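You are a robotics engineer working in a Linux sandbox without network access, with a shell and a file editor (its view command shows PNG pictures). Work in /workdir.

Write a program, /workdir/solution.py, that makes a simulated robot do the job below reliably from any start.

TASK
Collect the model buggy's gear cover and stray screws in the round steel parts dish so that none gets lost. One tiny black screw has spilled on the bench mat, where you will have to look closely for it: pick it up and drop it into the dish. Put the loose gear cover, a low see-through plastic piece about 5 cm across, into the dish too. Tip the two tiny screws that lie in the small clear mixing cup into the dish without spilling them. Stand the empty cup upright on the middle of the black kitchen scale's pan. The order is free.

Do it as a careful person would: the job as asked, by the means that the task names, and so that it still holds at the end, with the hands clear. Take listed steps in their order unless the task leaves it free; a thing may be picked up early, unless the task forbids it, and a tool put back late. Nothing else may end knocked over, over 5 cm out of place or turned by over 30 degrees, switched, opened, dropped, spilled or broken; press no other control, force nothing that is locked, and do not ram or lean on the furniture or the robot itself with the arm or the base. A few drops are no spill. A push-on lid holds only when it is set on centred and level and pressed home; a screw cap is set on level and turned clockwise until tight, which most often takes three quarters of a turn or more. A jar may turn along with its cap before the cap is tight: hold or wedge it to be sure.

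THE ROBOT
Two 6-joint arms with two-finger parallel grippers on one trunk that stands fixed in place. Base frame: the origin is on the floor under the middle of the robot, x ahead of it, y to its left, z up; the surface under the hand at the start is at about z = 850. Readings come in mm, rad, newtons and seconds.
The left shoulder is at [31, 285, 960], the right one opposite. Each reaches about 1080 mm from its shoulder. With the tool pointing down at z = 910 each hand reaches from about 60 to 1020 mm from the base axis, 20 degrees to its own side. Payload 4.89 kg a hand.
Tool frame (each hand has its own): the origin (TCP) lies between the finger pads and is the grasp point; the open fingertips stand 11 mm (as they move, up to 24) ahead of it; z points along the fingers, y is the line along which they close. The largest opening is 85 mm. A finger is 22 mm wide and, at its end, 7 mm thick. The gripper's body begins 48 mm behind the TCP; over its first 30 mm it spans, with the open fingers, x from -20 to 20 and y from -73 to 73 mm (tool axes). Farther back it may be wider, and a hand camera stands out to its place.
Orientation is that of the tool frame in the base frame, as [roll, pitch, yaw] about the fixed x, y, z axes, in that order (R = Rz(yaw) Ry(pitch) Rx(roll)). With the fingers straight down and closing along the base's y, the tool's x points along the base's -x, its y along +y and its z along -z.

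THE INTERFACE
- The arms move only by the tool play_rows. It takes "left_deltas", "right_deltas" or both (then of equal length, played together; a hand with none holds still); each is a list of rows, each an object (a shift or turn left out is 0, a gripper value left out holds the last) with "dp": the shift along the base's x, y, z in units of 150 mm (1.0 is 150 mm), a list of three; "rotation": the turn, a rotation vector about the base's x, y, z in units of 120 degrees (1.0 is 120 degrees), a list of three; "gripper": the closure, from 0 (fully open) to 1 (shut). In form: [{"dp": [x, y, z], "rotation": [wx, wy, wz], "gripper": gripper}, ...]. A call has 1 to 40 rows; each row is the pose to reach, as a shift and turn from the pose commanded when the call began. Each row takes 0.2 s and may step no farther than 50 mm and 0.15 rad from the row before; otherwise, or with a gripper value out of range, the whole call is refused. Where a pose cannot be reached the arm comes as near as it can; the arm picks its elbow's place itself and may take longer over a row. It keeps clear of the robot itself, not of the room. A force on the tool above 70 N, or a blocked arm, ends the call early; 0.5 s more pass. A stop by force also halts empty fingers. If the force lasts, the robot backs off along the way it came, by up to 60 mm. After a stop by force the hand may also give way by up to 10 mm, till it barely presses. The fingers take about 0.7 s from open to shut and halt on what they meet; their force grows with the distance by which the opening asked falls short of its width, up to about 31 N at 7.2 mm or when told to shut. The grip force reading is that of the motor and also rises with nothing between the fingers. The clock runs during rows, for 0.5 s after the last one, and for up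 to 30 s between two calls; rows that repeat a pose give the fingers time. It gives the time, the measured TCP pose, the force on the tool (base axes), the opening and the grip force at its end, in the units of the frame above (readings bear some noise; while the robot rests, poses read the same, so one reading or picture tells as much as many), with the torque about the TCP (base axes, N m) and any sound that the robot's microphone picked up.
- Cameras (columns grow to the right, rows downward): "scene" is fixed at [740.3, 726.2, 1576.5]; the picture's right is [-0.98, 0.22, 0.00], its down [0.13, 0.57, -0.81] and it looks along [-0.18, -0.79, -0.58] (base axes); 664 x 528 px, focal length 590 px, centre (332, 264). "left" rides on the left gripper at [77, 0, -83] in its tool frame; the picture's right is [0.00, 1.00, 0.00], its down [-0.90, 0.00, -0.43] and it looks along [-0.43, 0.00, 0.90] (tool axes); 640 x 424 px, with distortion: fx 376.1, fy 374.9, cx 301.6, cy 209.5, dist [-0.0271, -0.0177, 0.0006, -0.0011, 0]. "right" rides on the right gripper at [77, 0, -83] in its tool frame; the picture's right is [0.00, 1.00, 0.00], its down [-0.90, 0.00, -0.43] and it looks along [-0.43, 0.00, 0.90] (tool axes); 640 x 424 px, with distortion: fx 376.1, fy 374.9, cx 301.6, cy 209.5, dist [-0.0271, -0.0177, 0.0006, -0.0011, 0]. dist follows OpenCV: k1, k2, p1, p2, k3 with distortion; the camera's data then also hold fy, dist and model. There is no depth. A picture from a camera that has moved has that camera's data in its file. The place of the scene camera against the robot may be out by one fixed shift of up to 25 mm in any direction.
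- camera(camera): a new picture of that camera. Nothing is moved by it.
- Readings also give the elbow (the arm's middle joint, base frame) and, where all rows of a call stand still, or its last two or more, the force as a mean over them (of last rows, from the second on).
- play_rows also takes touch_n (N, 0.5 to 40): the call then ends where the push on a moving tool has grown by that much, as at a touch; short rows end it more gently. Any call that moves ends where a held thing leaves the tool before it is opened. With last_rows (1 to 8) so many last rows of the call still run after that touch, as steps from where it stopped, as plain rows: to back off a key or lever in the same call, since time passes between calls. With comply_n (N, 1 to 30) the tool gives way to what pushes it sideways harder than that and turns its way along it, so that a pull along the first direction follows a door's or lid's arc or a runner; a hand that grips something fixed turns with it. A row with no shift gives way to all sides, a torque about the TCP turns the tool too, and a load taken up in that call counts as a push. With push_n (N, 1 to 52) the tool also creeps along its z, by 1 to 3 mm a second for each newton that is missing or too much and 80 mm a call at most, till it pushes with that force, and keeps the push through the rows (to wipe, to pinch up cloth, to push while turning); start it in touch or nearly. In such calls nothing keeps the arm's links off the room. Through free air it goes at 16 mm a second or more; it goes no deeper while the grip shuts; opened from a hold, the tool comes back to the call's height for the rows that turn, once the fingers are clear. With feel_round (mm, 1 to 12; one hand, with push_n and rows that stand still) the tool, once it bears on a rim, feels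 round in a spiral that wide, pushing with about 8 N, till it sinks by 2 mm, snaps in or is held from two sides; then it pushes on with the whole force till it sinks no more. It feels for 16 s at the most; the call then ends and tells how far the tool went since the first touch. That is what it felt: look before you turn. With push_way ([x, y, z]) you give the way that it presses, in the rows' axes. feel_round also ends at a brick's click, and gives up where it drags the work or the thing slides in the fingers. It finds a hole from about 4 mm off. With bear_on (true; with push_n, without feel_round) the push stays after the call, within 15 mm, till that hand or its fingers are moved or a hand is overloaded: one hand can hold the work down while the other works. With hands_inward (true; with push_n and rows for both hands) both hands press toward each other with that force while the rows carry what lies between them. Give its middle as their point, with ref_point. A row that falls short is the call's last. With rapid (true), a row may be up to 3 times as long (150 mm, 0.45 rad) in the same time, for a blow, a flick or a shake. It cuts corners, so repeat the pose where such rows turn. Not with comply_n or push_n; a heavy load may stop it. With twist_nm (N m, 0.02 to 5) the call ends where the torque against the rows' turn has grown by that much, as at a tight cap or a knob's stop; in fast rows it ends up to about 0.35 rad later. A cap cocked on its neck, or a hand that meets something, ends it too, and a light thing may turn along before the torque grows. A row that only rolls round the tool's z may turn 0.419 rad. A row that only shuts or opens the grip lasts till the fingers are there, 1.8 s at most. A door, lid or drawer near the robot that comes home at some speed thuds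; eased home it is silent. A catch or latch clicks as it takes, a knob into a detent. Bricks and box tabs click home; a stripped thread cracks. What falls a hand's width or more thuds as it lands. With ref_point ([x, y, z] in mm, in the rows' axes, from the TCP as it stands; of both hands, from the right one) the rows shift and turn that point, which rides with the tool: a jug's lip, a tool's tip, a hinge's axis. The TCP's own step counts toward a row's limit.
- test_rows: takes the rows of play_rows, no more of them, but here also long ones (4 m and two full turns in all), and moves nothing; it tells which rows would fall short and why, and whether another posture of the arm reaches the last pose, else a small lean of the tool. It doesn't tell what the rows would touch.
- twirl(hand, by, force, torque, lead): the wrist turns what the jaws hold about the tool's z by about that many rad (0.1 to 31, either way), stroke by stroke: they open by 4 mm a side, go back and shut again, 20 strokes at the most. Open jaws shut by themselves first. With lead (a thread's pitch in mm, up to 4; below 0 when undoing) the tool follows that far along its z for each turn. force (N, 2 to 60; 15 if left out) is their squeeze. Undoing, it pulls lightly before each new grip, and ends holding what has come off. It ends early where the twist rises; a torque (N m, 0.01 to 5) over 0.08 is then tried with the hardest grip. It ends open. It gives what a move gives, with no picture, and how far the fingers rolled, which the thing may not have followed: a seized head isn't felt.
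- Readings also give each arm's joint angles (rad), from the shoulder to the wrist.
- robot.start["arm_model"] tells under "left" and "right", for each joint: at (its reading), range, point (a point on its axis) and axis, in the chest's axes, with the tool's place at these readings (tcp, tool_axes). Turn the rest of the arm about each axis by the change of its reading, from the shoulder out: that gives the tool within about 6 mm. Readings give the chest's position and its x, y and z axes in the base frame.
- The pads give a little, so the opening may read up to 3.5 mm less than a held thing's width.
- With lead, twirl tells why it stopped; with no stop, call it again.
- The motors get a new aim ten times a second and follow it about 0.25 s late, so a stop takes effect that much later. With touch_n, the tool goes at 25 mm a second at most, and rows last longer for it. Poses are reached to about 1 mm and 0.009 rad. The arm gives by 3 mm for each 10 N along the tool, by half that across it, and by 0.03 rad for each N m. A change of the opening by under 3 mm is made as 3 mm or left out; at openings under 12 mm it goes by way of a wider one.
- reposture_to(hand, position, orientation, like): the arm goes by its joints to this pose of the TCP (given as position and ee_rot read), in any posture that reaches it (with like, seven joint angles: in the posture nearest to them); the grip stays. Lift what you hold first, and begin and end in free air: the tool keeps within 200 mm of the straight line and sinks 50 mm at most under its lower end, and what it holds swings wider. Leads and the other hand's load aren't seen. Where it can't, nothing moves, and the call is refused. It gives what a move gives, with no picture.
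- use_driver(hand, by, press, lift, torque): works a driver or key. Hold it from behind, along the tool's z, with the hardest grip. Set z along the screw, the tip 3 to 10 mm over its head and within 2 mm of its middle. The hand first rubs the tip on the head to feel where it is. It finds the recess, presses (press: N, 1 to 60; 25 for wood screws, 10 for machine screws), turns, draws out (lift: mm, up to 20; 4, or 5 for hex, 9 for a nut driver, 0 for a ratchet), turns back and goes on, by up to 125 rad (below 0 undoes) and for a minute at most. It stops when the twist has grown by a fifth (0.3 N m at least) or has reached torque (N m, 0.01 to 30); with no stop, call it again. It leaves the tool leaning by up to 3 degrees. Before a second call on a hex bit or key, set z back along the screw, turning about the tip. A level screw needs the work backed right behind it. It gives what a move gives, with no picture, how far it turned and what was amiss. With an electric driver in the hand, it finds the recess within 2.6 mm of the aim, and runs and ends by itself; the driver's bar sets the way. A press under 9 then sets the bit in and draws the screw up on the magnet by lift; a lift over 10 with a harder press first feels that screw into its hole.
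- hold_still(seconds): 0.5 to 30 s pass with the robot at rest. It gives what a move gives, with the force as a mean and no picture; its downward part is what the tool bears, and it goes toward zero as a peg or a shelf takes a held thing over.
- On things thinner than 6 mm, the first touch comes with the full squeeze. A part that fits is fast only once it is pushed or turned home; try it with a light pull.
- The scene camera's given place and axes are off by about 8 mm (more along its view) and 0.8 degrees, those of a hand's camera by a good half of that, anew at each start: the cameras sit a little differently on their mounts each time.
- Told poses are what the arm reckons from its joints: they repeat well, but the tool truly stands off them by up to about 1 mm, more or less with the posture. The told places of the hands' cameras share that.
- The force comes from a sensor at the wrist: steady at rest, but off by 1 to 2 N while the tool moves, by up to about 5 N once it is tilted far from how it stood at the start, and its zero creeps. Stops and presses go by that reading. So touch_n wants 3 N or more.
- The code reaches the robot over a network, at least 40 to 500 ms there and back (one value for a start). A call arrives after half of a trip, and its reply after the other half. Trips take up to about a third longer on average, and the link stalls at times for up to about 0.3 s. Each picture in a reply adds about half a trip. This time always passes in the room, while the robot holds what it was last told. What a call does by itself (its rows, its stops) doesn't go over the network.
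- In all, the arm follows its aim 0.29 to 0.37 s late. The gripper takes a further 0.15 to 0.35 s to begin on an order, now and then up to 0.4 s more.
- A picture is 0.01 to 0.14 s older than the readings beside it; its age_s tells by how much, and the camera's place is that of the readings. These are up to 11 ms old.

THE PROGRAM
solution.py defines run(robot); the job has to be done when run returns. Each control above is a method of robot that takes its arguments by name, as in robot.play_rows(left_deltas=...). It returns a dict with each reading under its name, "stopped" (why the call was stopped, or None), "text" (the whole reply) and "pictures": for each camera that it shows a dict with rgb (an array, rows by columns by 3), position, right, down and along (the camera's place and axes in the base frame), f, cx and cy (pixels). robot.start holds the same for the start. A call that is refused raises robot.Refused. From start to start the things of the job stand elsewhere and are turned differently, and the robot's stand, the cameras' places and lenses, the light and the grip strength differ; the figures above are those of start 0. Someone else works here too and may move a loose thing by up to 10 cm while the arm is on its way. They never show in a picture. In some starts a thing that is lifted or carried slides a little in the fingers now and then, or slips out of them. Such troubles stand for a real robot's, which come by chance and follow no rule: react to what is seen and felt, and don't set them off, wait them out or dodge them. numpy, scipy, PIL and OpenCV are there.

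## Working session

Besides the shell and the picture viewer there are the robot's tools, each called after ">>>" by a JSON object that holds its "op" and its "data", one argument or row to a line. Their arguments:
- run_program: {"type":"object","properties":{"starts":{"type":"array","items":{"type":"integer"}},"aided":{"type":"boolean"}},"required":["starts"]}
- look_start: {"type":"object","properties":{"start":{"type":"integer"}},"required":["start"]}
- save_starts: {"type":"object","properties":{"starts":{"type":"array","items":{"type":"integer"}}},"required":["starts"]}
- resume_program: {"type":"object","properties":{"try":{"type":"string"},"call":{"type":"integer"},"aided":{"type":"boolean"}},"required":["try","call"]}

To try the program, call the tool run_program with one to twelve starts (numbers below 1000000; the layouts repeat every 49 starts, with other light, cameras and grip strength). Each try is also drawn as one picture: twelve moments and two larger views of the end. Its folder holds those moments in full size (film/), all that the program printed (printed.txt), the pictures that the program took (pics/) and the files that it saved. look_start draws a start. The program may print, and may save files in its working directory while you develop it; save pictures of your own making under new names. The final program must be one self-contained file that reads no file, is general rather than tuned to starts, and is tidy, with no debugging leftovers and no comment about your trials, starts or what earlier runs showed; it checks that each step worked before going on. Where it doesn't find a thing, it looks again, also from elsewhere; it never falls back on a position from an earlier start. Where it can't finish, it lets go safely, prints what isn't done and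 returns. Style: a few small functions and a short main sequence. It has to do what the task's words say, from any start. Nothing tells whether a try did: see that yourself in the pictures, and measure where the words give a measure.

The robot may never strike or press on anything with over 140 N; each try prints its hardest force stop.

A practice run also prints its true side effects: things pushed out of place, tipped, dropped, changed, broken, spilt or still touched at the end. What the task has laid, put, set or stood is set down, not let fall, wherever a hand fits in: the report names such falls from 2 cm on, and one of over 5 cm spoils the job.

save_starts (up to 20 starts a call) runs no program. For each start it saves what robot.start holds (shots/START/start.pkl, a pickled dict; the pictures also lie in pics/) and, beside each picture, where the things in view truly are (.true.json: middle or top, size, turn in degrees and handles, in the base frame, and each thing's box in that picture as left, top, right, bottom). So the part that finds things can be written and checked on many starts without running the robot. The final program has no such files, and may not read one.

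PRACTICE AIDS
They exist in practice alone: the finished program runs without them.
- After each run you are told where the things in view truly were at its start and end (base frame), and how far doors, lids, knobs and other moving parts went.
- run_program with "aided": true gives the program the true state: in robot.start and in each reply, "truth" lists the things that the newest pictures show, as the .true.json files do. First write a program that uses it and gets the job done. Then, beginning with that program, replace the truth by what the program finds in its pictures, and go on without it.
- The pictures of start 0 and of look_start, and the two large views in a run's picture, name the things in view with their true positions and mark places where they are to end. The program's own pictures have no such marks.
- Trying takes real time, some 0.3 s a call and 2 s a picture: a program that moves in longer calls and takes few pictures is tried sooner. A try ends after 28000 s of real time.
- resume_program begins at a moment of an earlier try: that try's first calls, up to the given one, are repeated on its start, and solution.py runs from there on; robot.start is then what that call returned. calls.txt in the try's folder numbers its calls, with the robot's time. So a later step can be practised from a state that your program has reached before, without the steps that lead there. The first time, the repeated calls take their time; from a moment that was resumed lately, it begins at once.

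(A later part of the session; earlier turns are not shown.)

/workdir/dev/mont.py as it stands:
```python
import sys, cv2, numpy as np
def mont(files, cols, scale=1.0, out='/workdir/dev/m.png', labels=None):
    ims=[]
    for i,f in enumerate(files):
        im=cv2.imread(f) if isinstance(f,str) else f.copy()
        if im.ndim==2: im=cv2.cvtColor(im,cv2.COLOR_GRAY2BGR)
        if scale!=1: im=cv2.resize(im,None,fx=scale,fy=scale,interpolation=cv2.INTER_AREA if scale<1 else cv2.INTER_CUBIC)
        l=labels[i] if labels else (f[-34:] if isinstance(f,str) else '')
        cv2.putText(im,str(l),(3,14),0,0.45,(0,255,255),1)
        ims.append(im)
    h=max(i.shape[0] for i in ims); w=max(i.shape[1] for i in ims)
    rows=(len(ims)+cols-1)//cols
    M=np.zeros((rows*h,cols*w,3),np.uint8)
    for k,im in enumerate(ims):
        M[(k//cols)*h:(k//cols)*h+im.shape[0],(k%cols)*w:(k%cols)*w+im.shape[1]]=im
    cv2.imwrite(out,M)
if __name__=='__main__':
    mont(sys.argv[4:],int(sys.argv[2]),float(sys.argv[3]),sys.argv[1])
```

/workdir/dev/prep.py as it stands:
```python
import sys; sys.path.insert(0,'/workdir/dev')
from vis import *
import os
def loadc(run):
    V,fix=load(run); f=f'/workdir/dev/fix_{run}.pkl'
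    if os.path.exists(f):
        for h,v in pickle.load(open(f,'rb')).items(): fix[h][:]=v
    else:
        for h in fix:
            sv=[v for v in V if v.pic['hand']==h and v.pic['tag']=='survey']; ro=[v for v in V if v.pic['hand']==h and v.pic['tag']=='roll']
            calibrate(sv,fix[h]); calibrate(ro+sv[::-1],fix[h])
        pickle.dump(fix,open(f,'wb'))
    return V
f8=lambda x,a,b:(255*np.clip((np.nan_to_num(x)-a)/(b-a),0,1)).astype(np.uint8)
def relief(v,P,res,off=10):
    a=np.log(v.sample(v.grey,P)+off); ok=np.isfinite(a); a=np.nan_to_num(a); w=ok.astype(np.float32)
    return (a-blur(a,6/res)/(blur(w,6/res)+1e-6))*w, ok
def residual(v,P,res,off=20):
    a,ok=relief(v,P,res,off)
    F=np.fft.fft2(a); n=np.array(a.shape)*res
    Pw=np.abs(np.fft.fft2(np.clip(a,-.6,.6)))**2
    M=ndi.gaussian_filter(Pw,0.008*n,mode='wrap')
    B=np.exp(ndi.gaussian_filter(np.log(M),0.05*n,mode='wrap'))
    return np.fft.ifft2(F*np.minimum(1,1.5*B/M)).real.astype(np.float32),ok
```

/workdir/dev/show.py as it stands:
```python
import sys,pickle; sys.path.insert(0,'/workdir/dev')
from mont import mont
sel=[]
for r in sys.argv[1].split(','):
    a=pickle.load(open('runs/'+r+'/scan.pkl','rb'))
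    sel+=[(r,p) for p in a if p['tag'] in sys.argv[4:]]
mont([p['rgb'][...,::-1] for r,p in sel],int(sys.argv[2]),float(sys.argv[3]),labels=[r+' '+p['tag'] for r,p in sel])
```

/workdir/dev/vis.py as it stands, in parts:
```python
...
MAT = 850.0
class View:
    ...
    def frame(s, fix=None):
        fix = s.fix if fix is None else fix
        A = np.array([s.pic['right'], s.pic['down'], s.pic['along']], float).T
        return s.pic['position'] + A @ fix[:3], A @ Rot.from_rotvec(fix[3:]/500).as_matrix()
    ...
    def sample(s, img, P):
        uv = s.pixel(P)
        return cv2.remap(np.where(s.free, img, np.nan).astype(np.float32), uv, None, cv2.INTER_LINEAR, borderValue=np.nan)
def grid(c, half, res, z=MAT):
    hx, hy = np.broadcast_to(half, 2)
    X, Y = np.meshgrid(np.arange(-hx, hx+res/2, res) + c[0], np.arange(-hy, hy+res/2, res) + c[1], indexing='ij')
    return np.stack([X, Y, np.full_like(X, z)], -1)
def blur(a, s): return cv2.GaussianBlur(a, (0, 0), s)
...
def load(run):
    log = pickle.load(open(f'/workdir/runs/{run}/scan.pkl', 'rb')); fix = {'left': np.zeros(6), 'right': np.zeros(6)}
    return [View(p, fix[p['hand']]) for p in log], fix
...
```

View /workdir/start0/pics/000_scene.png

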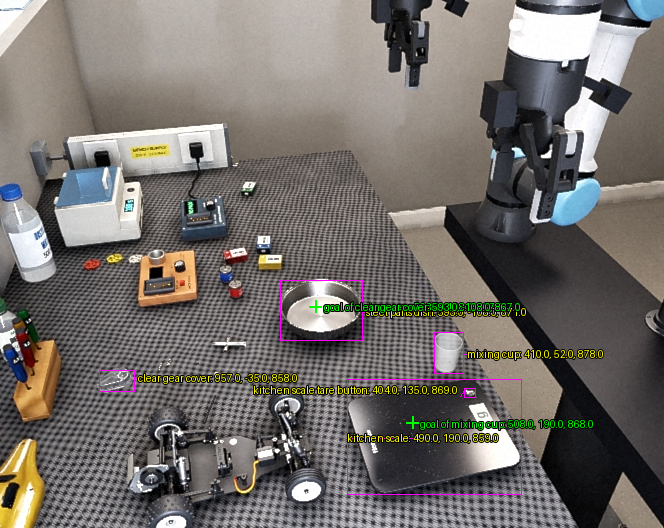

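```bash
cd /workdir; python3 dev/show.py 007_start1 4 0.7 survey; python3 - <<'E'
import json,glob
t=json.load(open(sorted(glob.glob('shots/0/pics/*scene*.true.json'))[0]))
print(type(t))
for x in (t if isinstance(t,list) else t.get('things',t)): print(x)
E
```

```text
<class 'dict'>
{'name': 'steel parts dish', 'centre': [593.0, -108.0, 871.0], 'size': [150.0, 146.0, 42.0], 'yaw': -27.0, 'tilt': 0, 'foot_top_z': [850.0, 892.0], 'box': [280, 280, 362, 340]}
{'name': 'clear gear cover', 'centre': [957.0, -35.0, 858.0], 'size': [54.0, 46.0, 17.0], 'yaw': -21.0, 'tilt': 0, 'foot_top_z': [850.0, 867.0], 'box': [99, 370, 134, 391]}
{'name': 'mixing cup', 'centre': [410.0, 52.0, 878.0], 'size': [46.0, 45.0, 55.0], 'yaw': 170.0, 'tilt': 0, 'foot_top_z': [850.0, 905.0], 'box': [434, 332, 463, 373]}
{'name': 'kitchen scale pan', 'top': [508.0, 190.0, 868.0], 'size': [146.0, 140.0], 'yaw': -90.0}
{'name': 'kitchen scale tare button', 'centre': [404.0, 135.0, 869.0], 'handles': [[404.0, 135.0, 871.0]], 'moves': 'slides', 'axis': [0.0, 0.0, -1.0], 'now': -0.0, 'shut_open': [0.0, 2.0], 'box': [464, 388, 475, 397]}
{'name': 'kitchen scale', 'centre': [490.0, 190.0, 859.0], 'size': [170.0, 220.0, 18.0], 'yaw': -90.0, 'tilt': 0, 'foot_top_z': [850.0, 868.0], 'box': [347, 379, 521, 494]}
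```

View /workdir/dev/m.png

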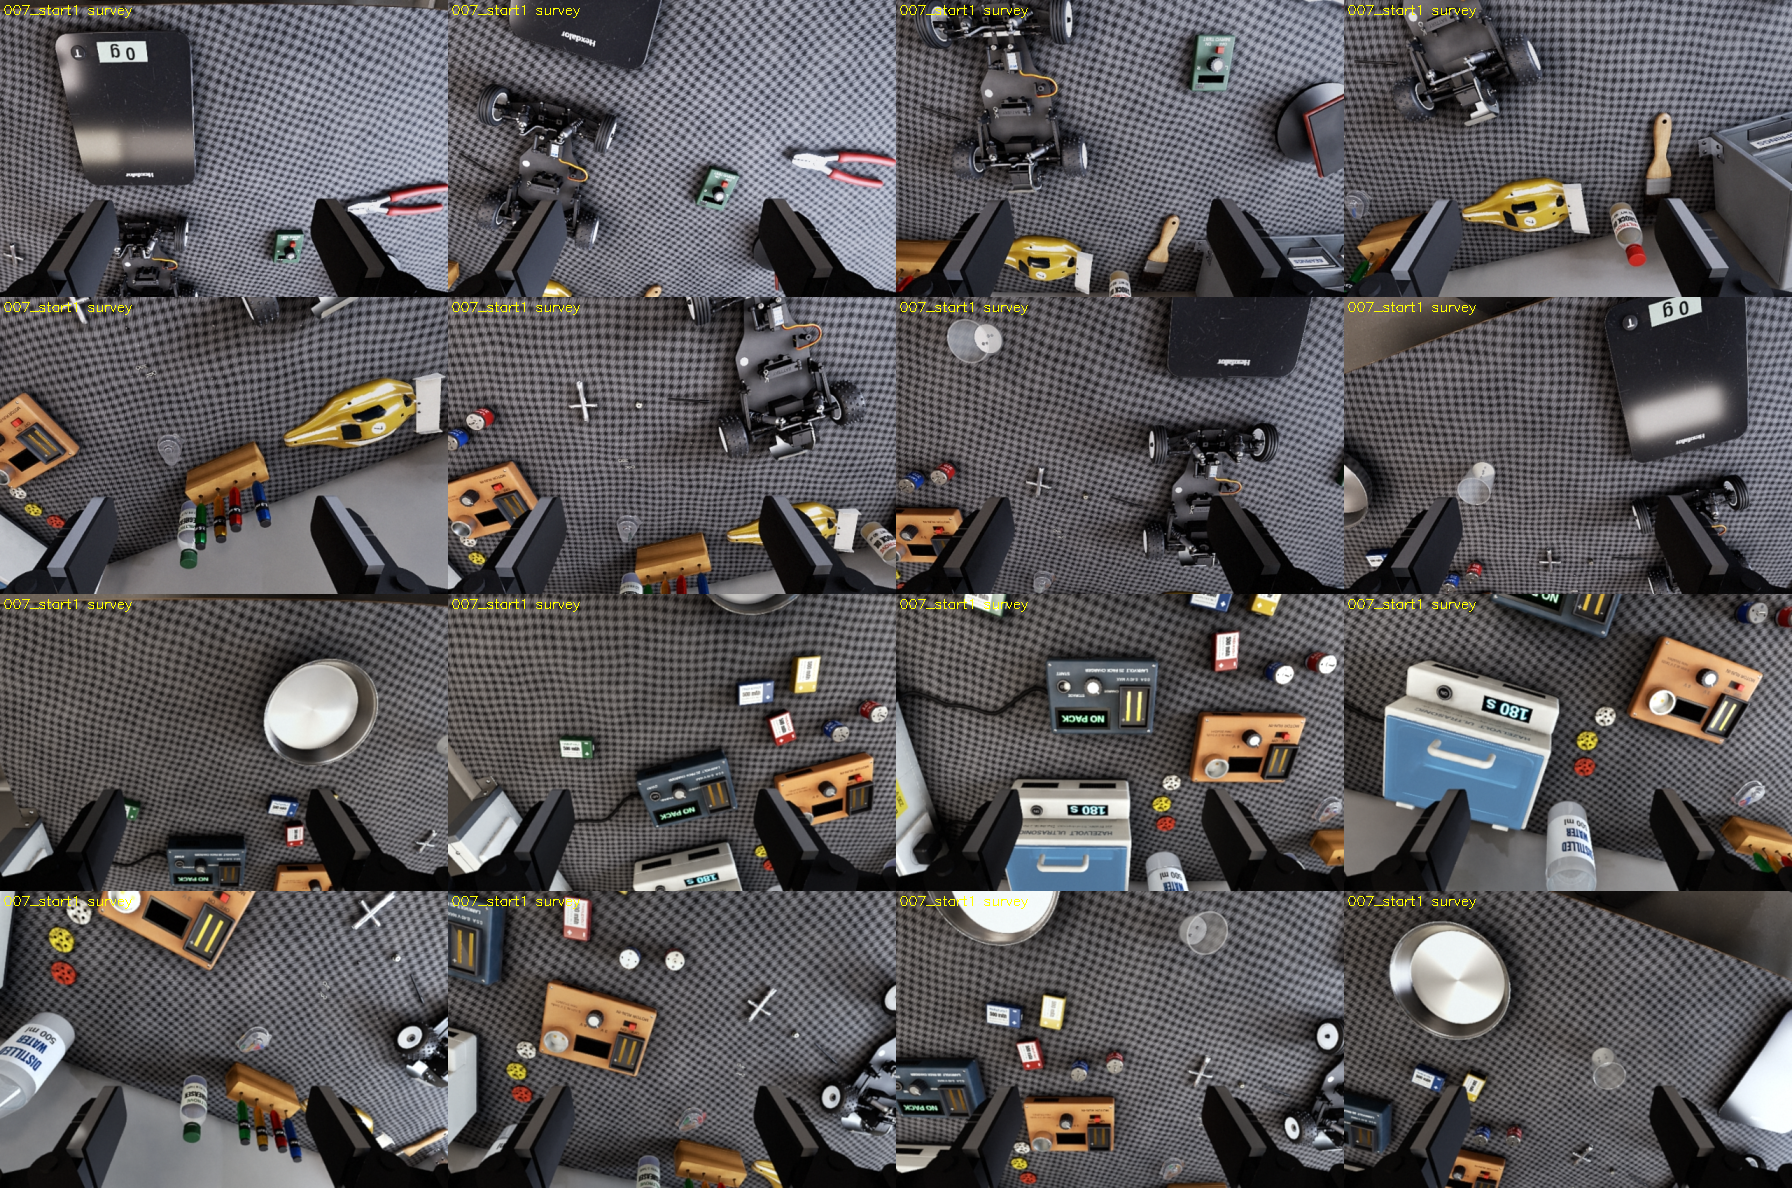

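```bash
cd /workdir; cat > dev/t1.py <<'E'
from prep import *
from mont import mont
import warnings; warnings.simplefilter('ignore')
res=2.0
def feats(v,P):
    g=v.sample(blur(v.grey,.7),P); ok=np.isfinite(g); w=ok.astype(np.float32)
    a=np.log(np.nan_to_num(g)+10)*w
    sm=lambda x,s: blur(x*w,s/res)/(blur(w,s/res)+1e-6)
    hp=(a-sm(a,6))*w
    amp=[]
    for k in ((0.0269,0.0806),(0.0806,-0.0269)):
        ph=2*np.pi*(P[...,0]*k[0]+P[...,1]*k[1])
        amp.append(np.hypot(sm((hp*np.cos(ph)).astype(np.float32),4.5),sm((hp*np.sin(ph)).astype(np.float32),4.5)))
    amp=np.minimum(*amp); m=sm(a,4.5)
    ok=ndi.minimum_filter(ok,5)
    return np.where(ok,amp,np.nan),np.where(ok,m,np.nan)
ims=[]
for r in sys.argv[1:]:
    V=[v for v in loadc('007_start'+r) if v.pic['tag']=='survey']
    P=grid((700,-50),(400,500),res)
    A=[];M=[]
    for v in V:
        a,m=feats(v,P); ref=np.nanpercentile(a,70); good=a>0.8*ref
        w=good.astype(np.float32); sm=lambda x: blur(np.nan_to_num(x)*w,40/res)/(blur(w,40/res)+1e-6)
        A.append(a/sm(a)); M.append(m-sm(m))
    A=np.array(A);M=np.array(M)
    ims+=[f8(np.nanmedian(A,0),0,1.3),f8(np.nanmedian(M,0),-.7,.7),f8(np.nanmax(A,0),0,1.3)]
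mont(ims,3,1.2)
E
python3 dev/t1.py 1 2 3
```

```text
(no output)
```

View /workdir/dev/m.png

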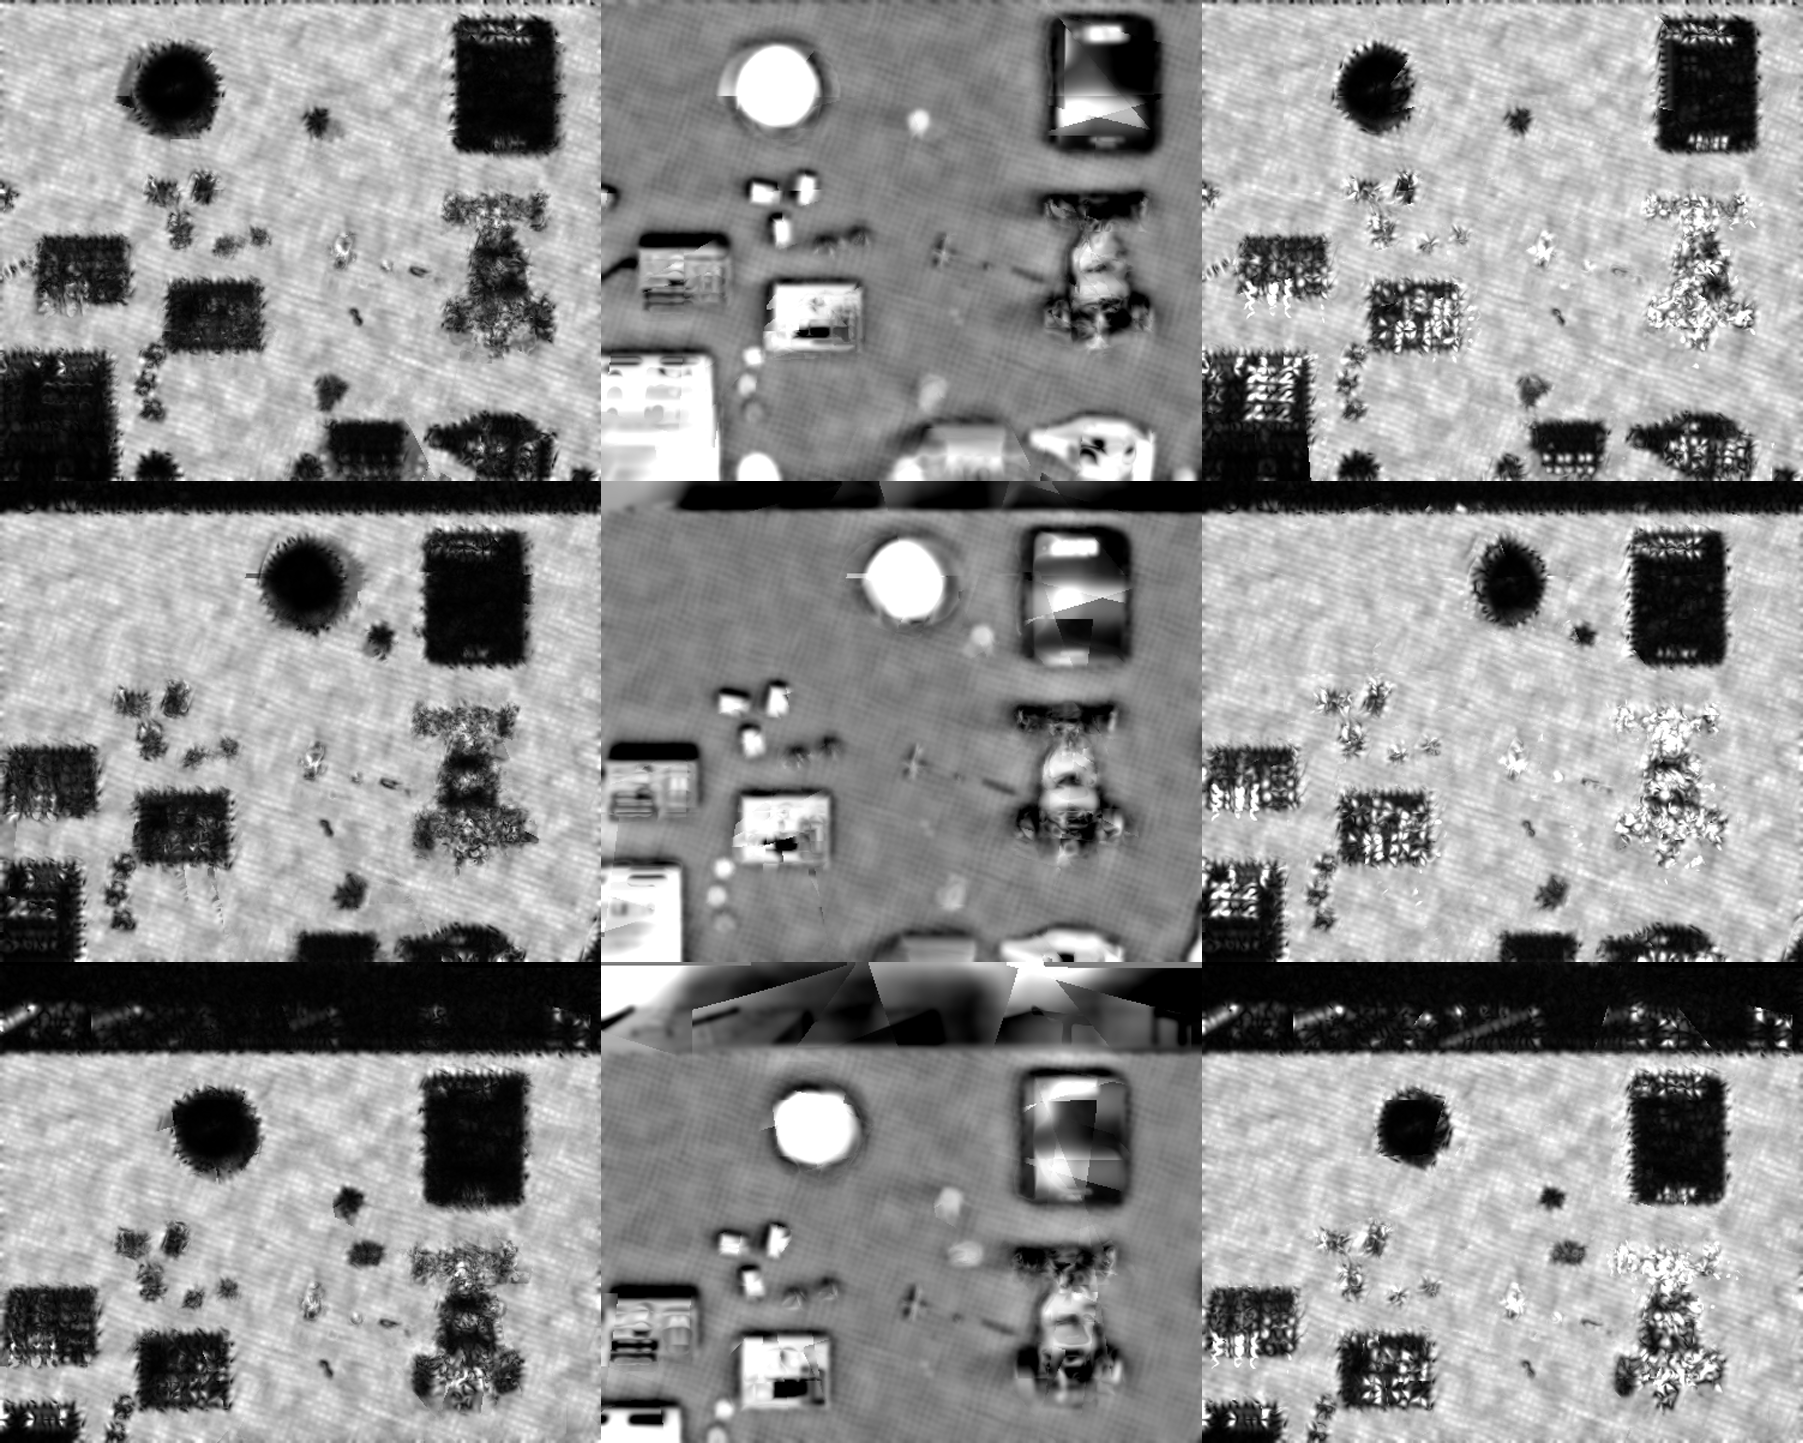

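```bash
cd /workdir; cat > dev/t2.py <<'E'
from prep import *
from mont import mont
import warnings; warnings.simplefilter('ignore')
res=2.0
def feats(v,P):
    o,A=v.frame(); s=np.clip(376*1.0/((o[2]-MAT)/.9),.5,4)
    rgb=blur(v.pic['rgb'].astype(np.float32),s)
    g=np.stack([v.sample(rgb[...,i],P) for i in range(3)],-1); ok=np.isfinite(g[...,0]); w=ok.astype(np.float32)
    L=np.log(np.nan_to_num(g)+10); a=L.mean(2)
    def sm(x,s,w=w): return blur((x*w).astype(np.float32),s/res)/(blur(w.astype(np.float32),s/res)+1e-6)
    hp=(a-sm(a,6))*w
    amp=[]
    for k in ((0.0269,0.0806),(0.0806,-0.0269)):
        ph=2*np.pi*(P[...,0]*k[0]+P[...,1]*k[1])
        amp.append(np.hypot(sm(hp*np.cos(ph),4.5),sm(hp*np.sin(ph),4.5)))
    amp=np.minimum(*amp); m=sm(a,4.5)
    pure=2*amp/np.sqrt(sm(hp*hp,4.5)+1e-4)
    good=ndi.minimum_filter((pure>.75)&ok,5)
    good&=amp>.85*sm(amp,40,good)
    amp=amp/sm(amp,30,good); lift=m-sm(m,30,good)
    tint=np.hypot(*[sm(L[...,i]-L[...,1],3)-sm(L[...,i]-L[...,1],30,good) for i in (0,2)])
    ok=ndi.minimum_filter(ok,5)
    return [np.where(ok,x,np.nan) for x in (a,pure,amp,lift,tint)]
if __name__=='__main__':
  ims=[]
  for r,tag,i in [(1,'survey',4),(1,'survey',14),(3,'survey',13),(3,'cover',0),(1,'cup',0),(2,'precup',0),(4,'precover',0),(5,'cover',2)]:
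    v=[v for v in loadc('007_start%d'%r) if v.pic['tag']==tag][i]
    o,A=v.frame(); c=o[:2]+A[:2,2]*(MAT-o[2])/A[2,2]
    P=grid(c,(200,330),res)
    F=feats(v,P)
    ims+=[f8(F[0],2.5,5.6),f8(F[1],0,1.1),f8(F[2],0,1.3),f8(F[3],-.7,.7),f8(F[4],0,.4)]
  mont(ims,5,1.1)
E
cd dev; python3 t2.py
```

```text
(no output)
```

View /workdir/dev/m.png

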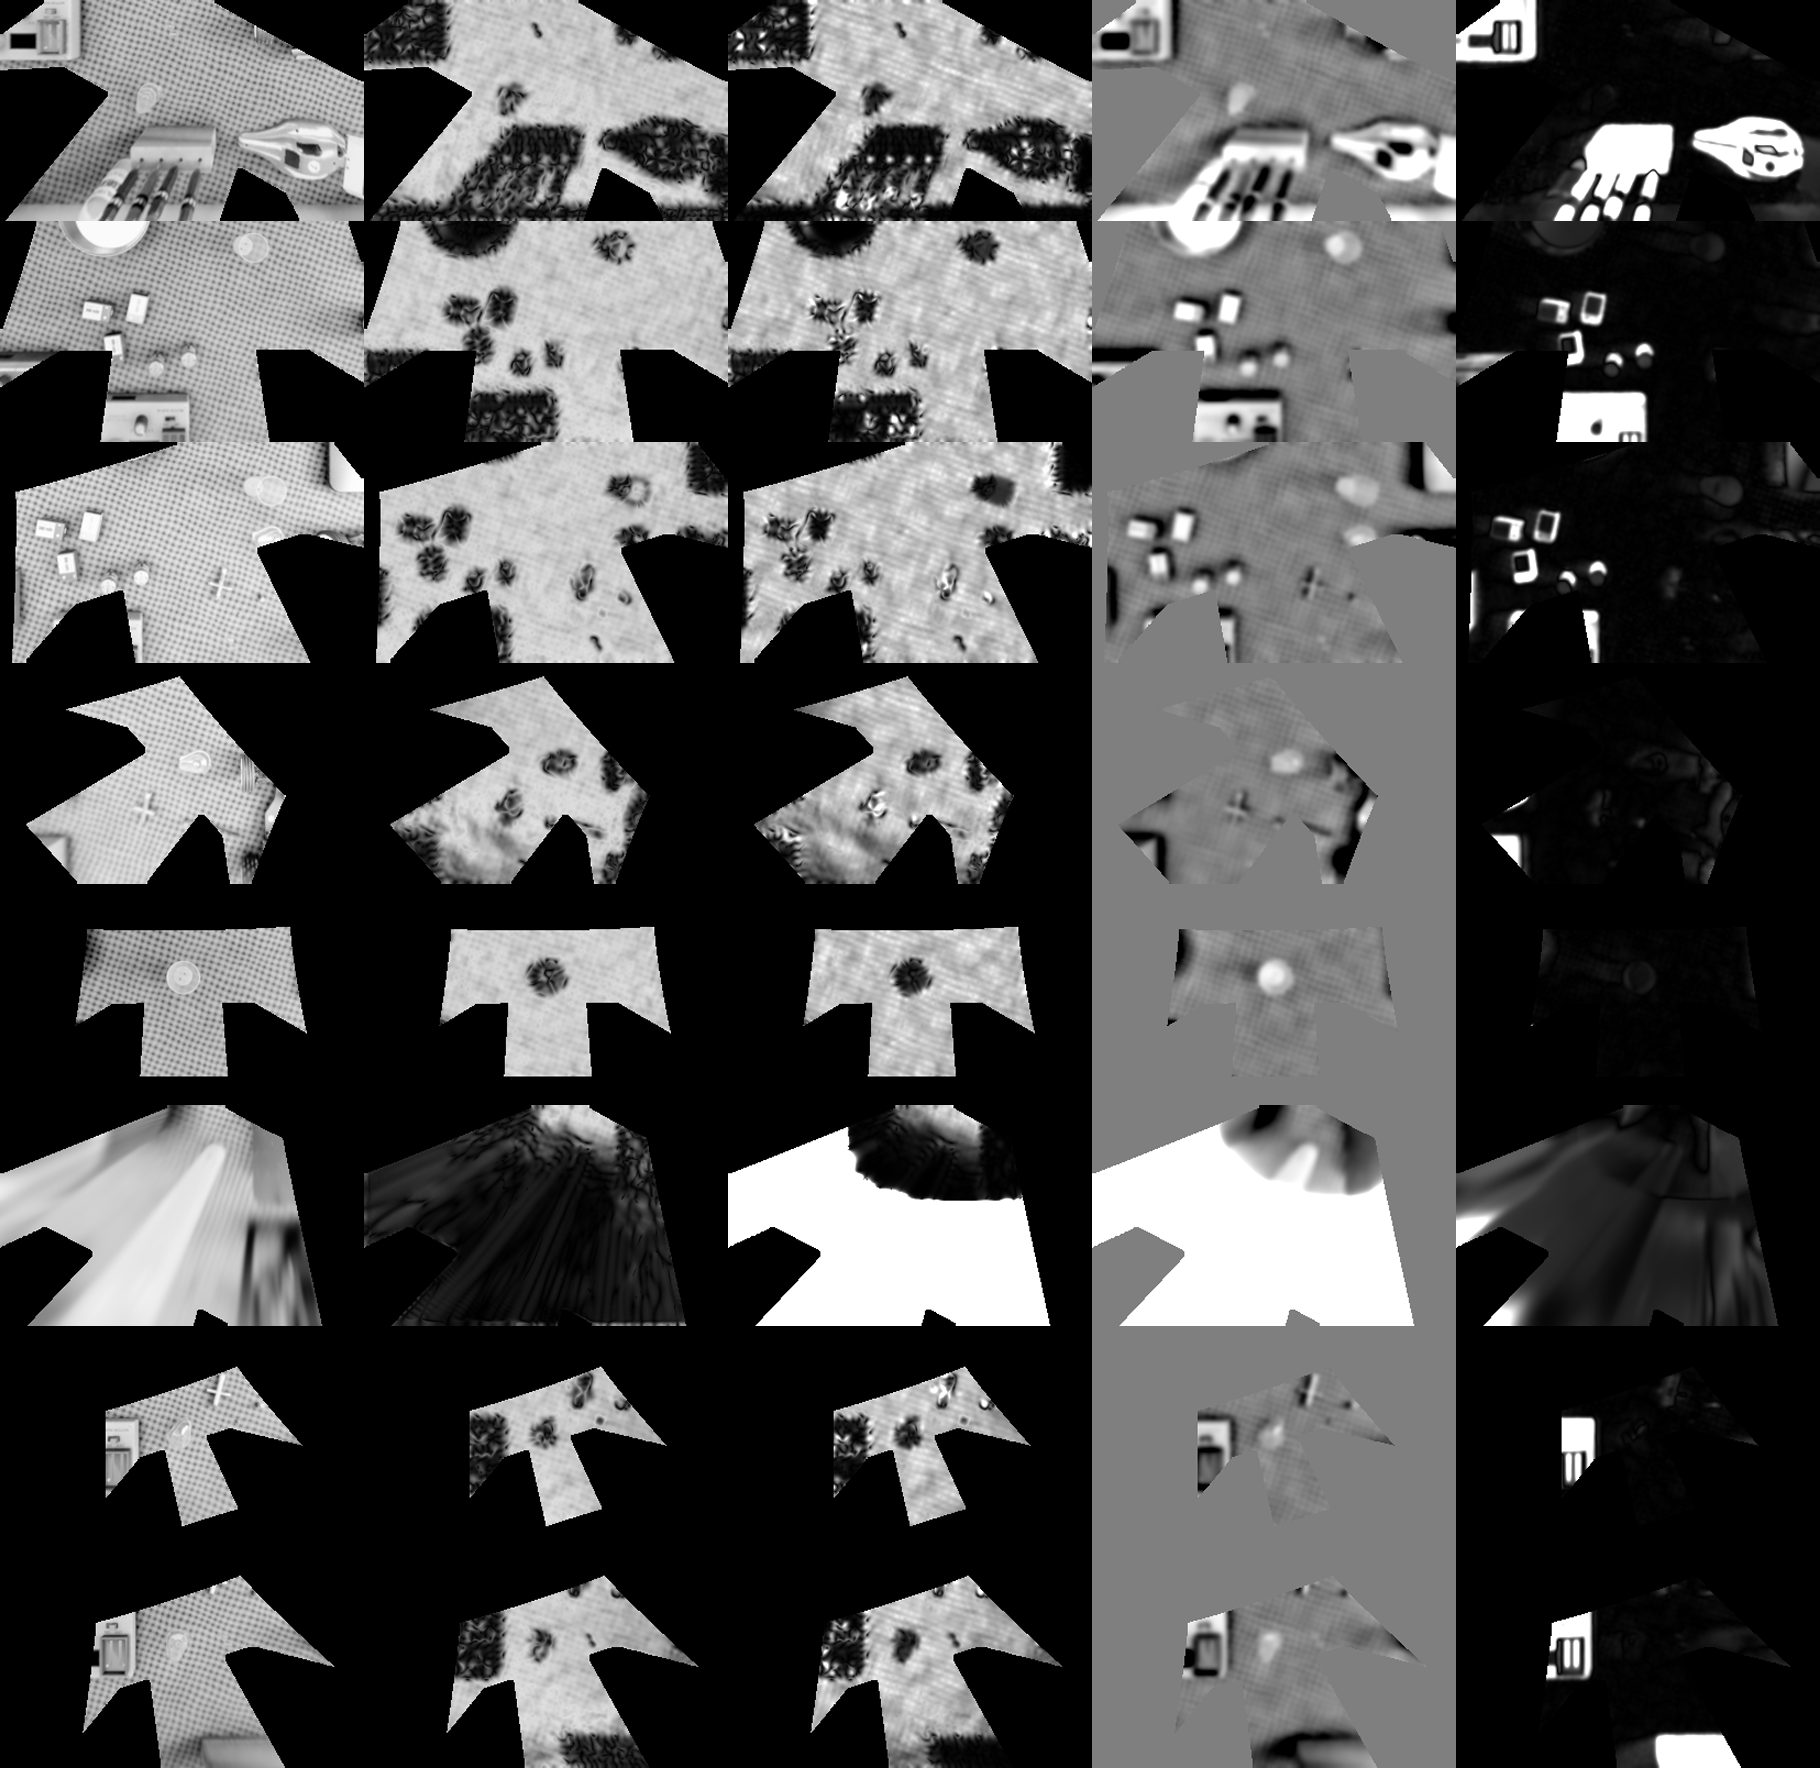

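```bash
cd /workdir; cat > dev/per.py <<'E'
from functools import cached_property
import cv2
import numpy as np
from scipy import ndimage as ndi
from scipy.optimize import least_squares
from scipy.spatial.transform import Rotation as Rot

MAT = 850.0
WEAVE = np.array([[0.0269, 0.0806], [0.0806, -0.0269]])
CELL = 2.0

def unit(a): return np.array([np.cos(a), np.sin(a)])

def grid(centre, half, step):
    x, y = (np.arange(-h, h + step / 2, step) + c for c, h in zip(centre, np.broadcast_to(half, 2)))
    return np.stack(np.meshgrid(x, y, indexing='ij'), -1)

CHART = grid((700, -50), (460, 600), CELL)

def blur(a, sigma):
    return cv2.GaussianBlur(a.astype(np.float32), (0, 0), sigma)

def local_mean(a, where, sigma):
    return blur(a * where, sigma) / (blur(where, sigma) + 1e-9)

class View:
    def __init__(self, pic, mount, opening, laden=False):
        self.pic, self.mount = pic, mount
        v, u = np.indices(pic['rgb'].shape[:2])
        side, gap = np.abs(u - pic['cx']), 1.55 * opening - 12
        self.free = ~((v > 240) & (side > gap) & (side < gap + 75 + 1.6 * (v - 240)))

    def frame(self, mount=None):
        mount = self.mount if mount is None else mount
        axes = np.array([self.pic['right'], self.pic['down'], self.pic['along']], float).T
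        return self.pic['position'] + axes @ mount[:3], axes @ Rot.from_rotvec(mount[3:] / 500).as_matrix()

    def flat(self, points, step, height=0):
        eye, axes = self.frame()
        rays = np.dstack([points - eye[:2], np.full(points.shape[:2], MAT + height - eye[2])])
        x, y, z = np.moveaxis(rays @ axes, -1, 0)
        x, y = x / np.maximum(z, 1), y / np.maximum(z, 1)
        k1, k2, p1, p2, k3 = self.pic['dist']
        r2 = np.minimum(x * x + y * y, 2)
        gain = 1 + r2 * (k1 + r2 * (k2 + r2 * k3))
        u = (x * gain + 2 * p1 * x * y + p2 * (r2 + 2 * x * x)) * self.pic['f'] + self.pic['cx']
        v = (y * gain + 2 * p2 * x * y + p1 * (r2 + 2 * y * y)) * self.pic['fy'] + self.pic['cy']
        picture = np.dstack([blur(self.pic['rgb'], max(150 * step / (eye[2] - MAT), 0.3)), self.free])
        flat = cv2.remap(picture, u.astype(np.float32), v.astype(np.float32), cv2.INTER_LINEAR)
        seen = (flat[..., 3] > 0.99) & (r2 < 2) & (np.linalg.norm(rays, axis=-1) < 2.2 * (eye[2] - MAT))
        return np.log(flat[..., :3] + 15), seen

    @cached_property
    def layers(self):
        rgb, seen = self.flat(CHART, CELL)
        mean = lambda a, mm, where=seen: local_mean(a, where, mm / CELL)
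        grey = rgb.mean(2)
        relief = grey - mean(grey, 6)
        phases = np.moveaxis(2 * np.pi * CHART @ WEAVE.T, -1, 0)
        weave = np.min([np.hypot(mean(relief * np.cos(p), 4.5), mean(relief * np.sin(p), 4.5)) for p in phases], 0)
        purity = 2 * weave / np.sqrt(mean(relief ** 2, 4.5) + 1e-4)
        mat = ndi.minimum_filter((purity > 0.75) & seen, 5)
        mat &= weave > 0.85 * mean(weave, 40, mat)
        weave /= mean(weave, 30, mat) + 1e-6
        lift = mean(grey, 4.5) - mean(grey, 30, mat)
        tint = np.hypot(*[mean(rgb[..., i] - rgb[..., 1], 3) - mean(rgb[..., i] - rgb[..., 1], 30, mat) for i in (0, 2)])
        seen = ndi.minimum_filter(seen, 5)
        bare = seen & (purity > 0.62) & (weave > 0.68)
        hazy = seen & ~bare & (lift > 0.08) & (tint < 0.12) & (weave < 0.68)
        self.dbg = purity, weave, lift, tint
        return np.dstack([seen, bare, hazy, seen & (lift > 0.4)]).astype(np.float32)

    def at_height(self, height):
        eye = self.frame()[0]
        zoom = 1 - height / (eye[2] - MAT)
        row, col = (1 - zoom) * (eye[:2] - CHART[0, 0]) / CELL
        return cv2.warpAffine(self.layers, np.array([[zoom, 0, col], [0, zoom, row]]), CHART.shape[1::-1])

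def level(views, height):
    seen, bare, hazy, bright = np.moveaxis(sum(v.at_height(height) for v in views), -1, 0)
    n = np.maximum(seen, 1)
    return (seen - 2 * bare) / n, (2 * hazy - seen) / n, bright / n

def skyline(views):
    tops, standing = np.zeros(CHART.shape[:2]), True
    for height in range(0, 240, 8):
        standing &= sum(v.at_height(height)[..., 1] for v in views) < 1
        tops += 8 * standing
    return MAT + tops
E
cat > dev/ld.py <<'E'
import pickle, numpy as np, sys
sys.path.insert(0,'/workdir/dev')
from mont import mont
f8=lambda x,a,b:(255*np.clip((np.nan_to_num(x)-a)/(b-a),0,1)).astype(np.uint8)
def load7(S,n):
    import os
    if not os.path.exists(f'/workdir/dev/fix_007_start{n}.pkl'):
        import prep; prep.loadc(f'007_start{n}')
    fix=pickle.load(open(f'/workdir/dev/fix_007_start{n}.pkl','rb'))
    V=[]
    for p in pickle.load(open(f'/workdir/runs/007_start{n}/scan.pkl','rb')):
        v=S.View(p,fix[p['hand']],p['width']); v.tag=p['tag']; V.append(v)
    return V
def tru(V,name):
    for v in V:
        for t in v.pic['truth']:
            if t['name']==name: return np.array(t.get('centre',t.get('top')))[:2]
E
cat > dev/t3.py <<'E'
from ld import *; import per as S, time
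ims=[]
for n in map(int,sys.argv[1:]):
    V=[v for v in load7(S,n) if v.tag=='survey']
    t=time.time(); [v.layers for v in V]; t1=time.time()
    sk=S.skyline(V); print(t1-t,time.time()-t1)
    a=S.level(V,8); b=S.level(V,50)
    ims+=[f8(sk,850,1050),f8(a[0],-1,1),f8(a[1],-1,1),f8(b[1],-1,1)]
mont(ims,4,.8)
E
cd dev; python3 t3.py 1 3 4 5
```

```text
2.4575634002685547 1.2071969509124756
2.301881790161133 1.2332491874694824
2.3081860542297363 1.186462163925171
2.310067892074585 1.185110330581665
```

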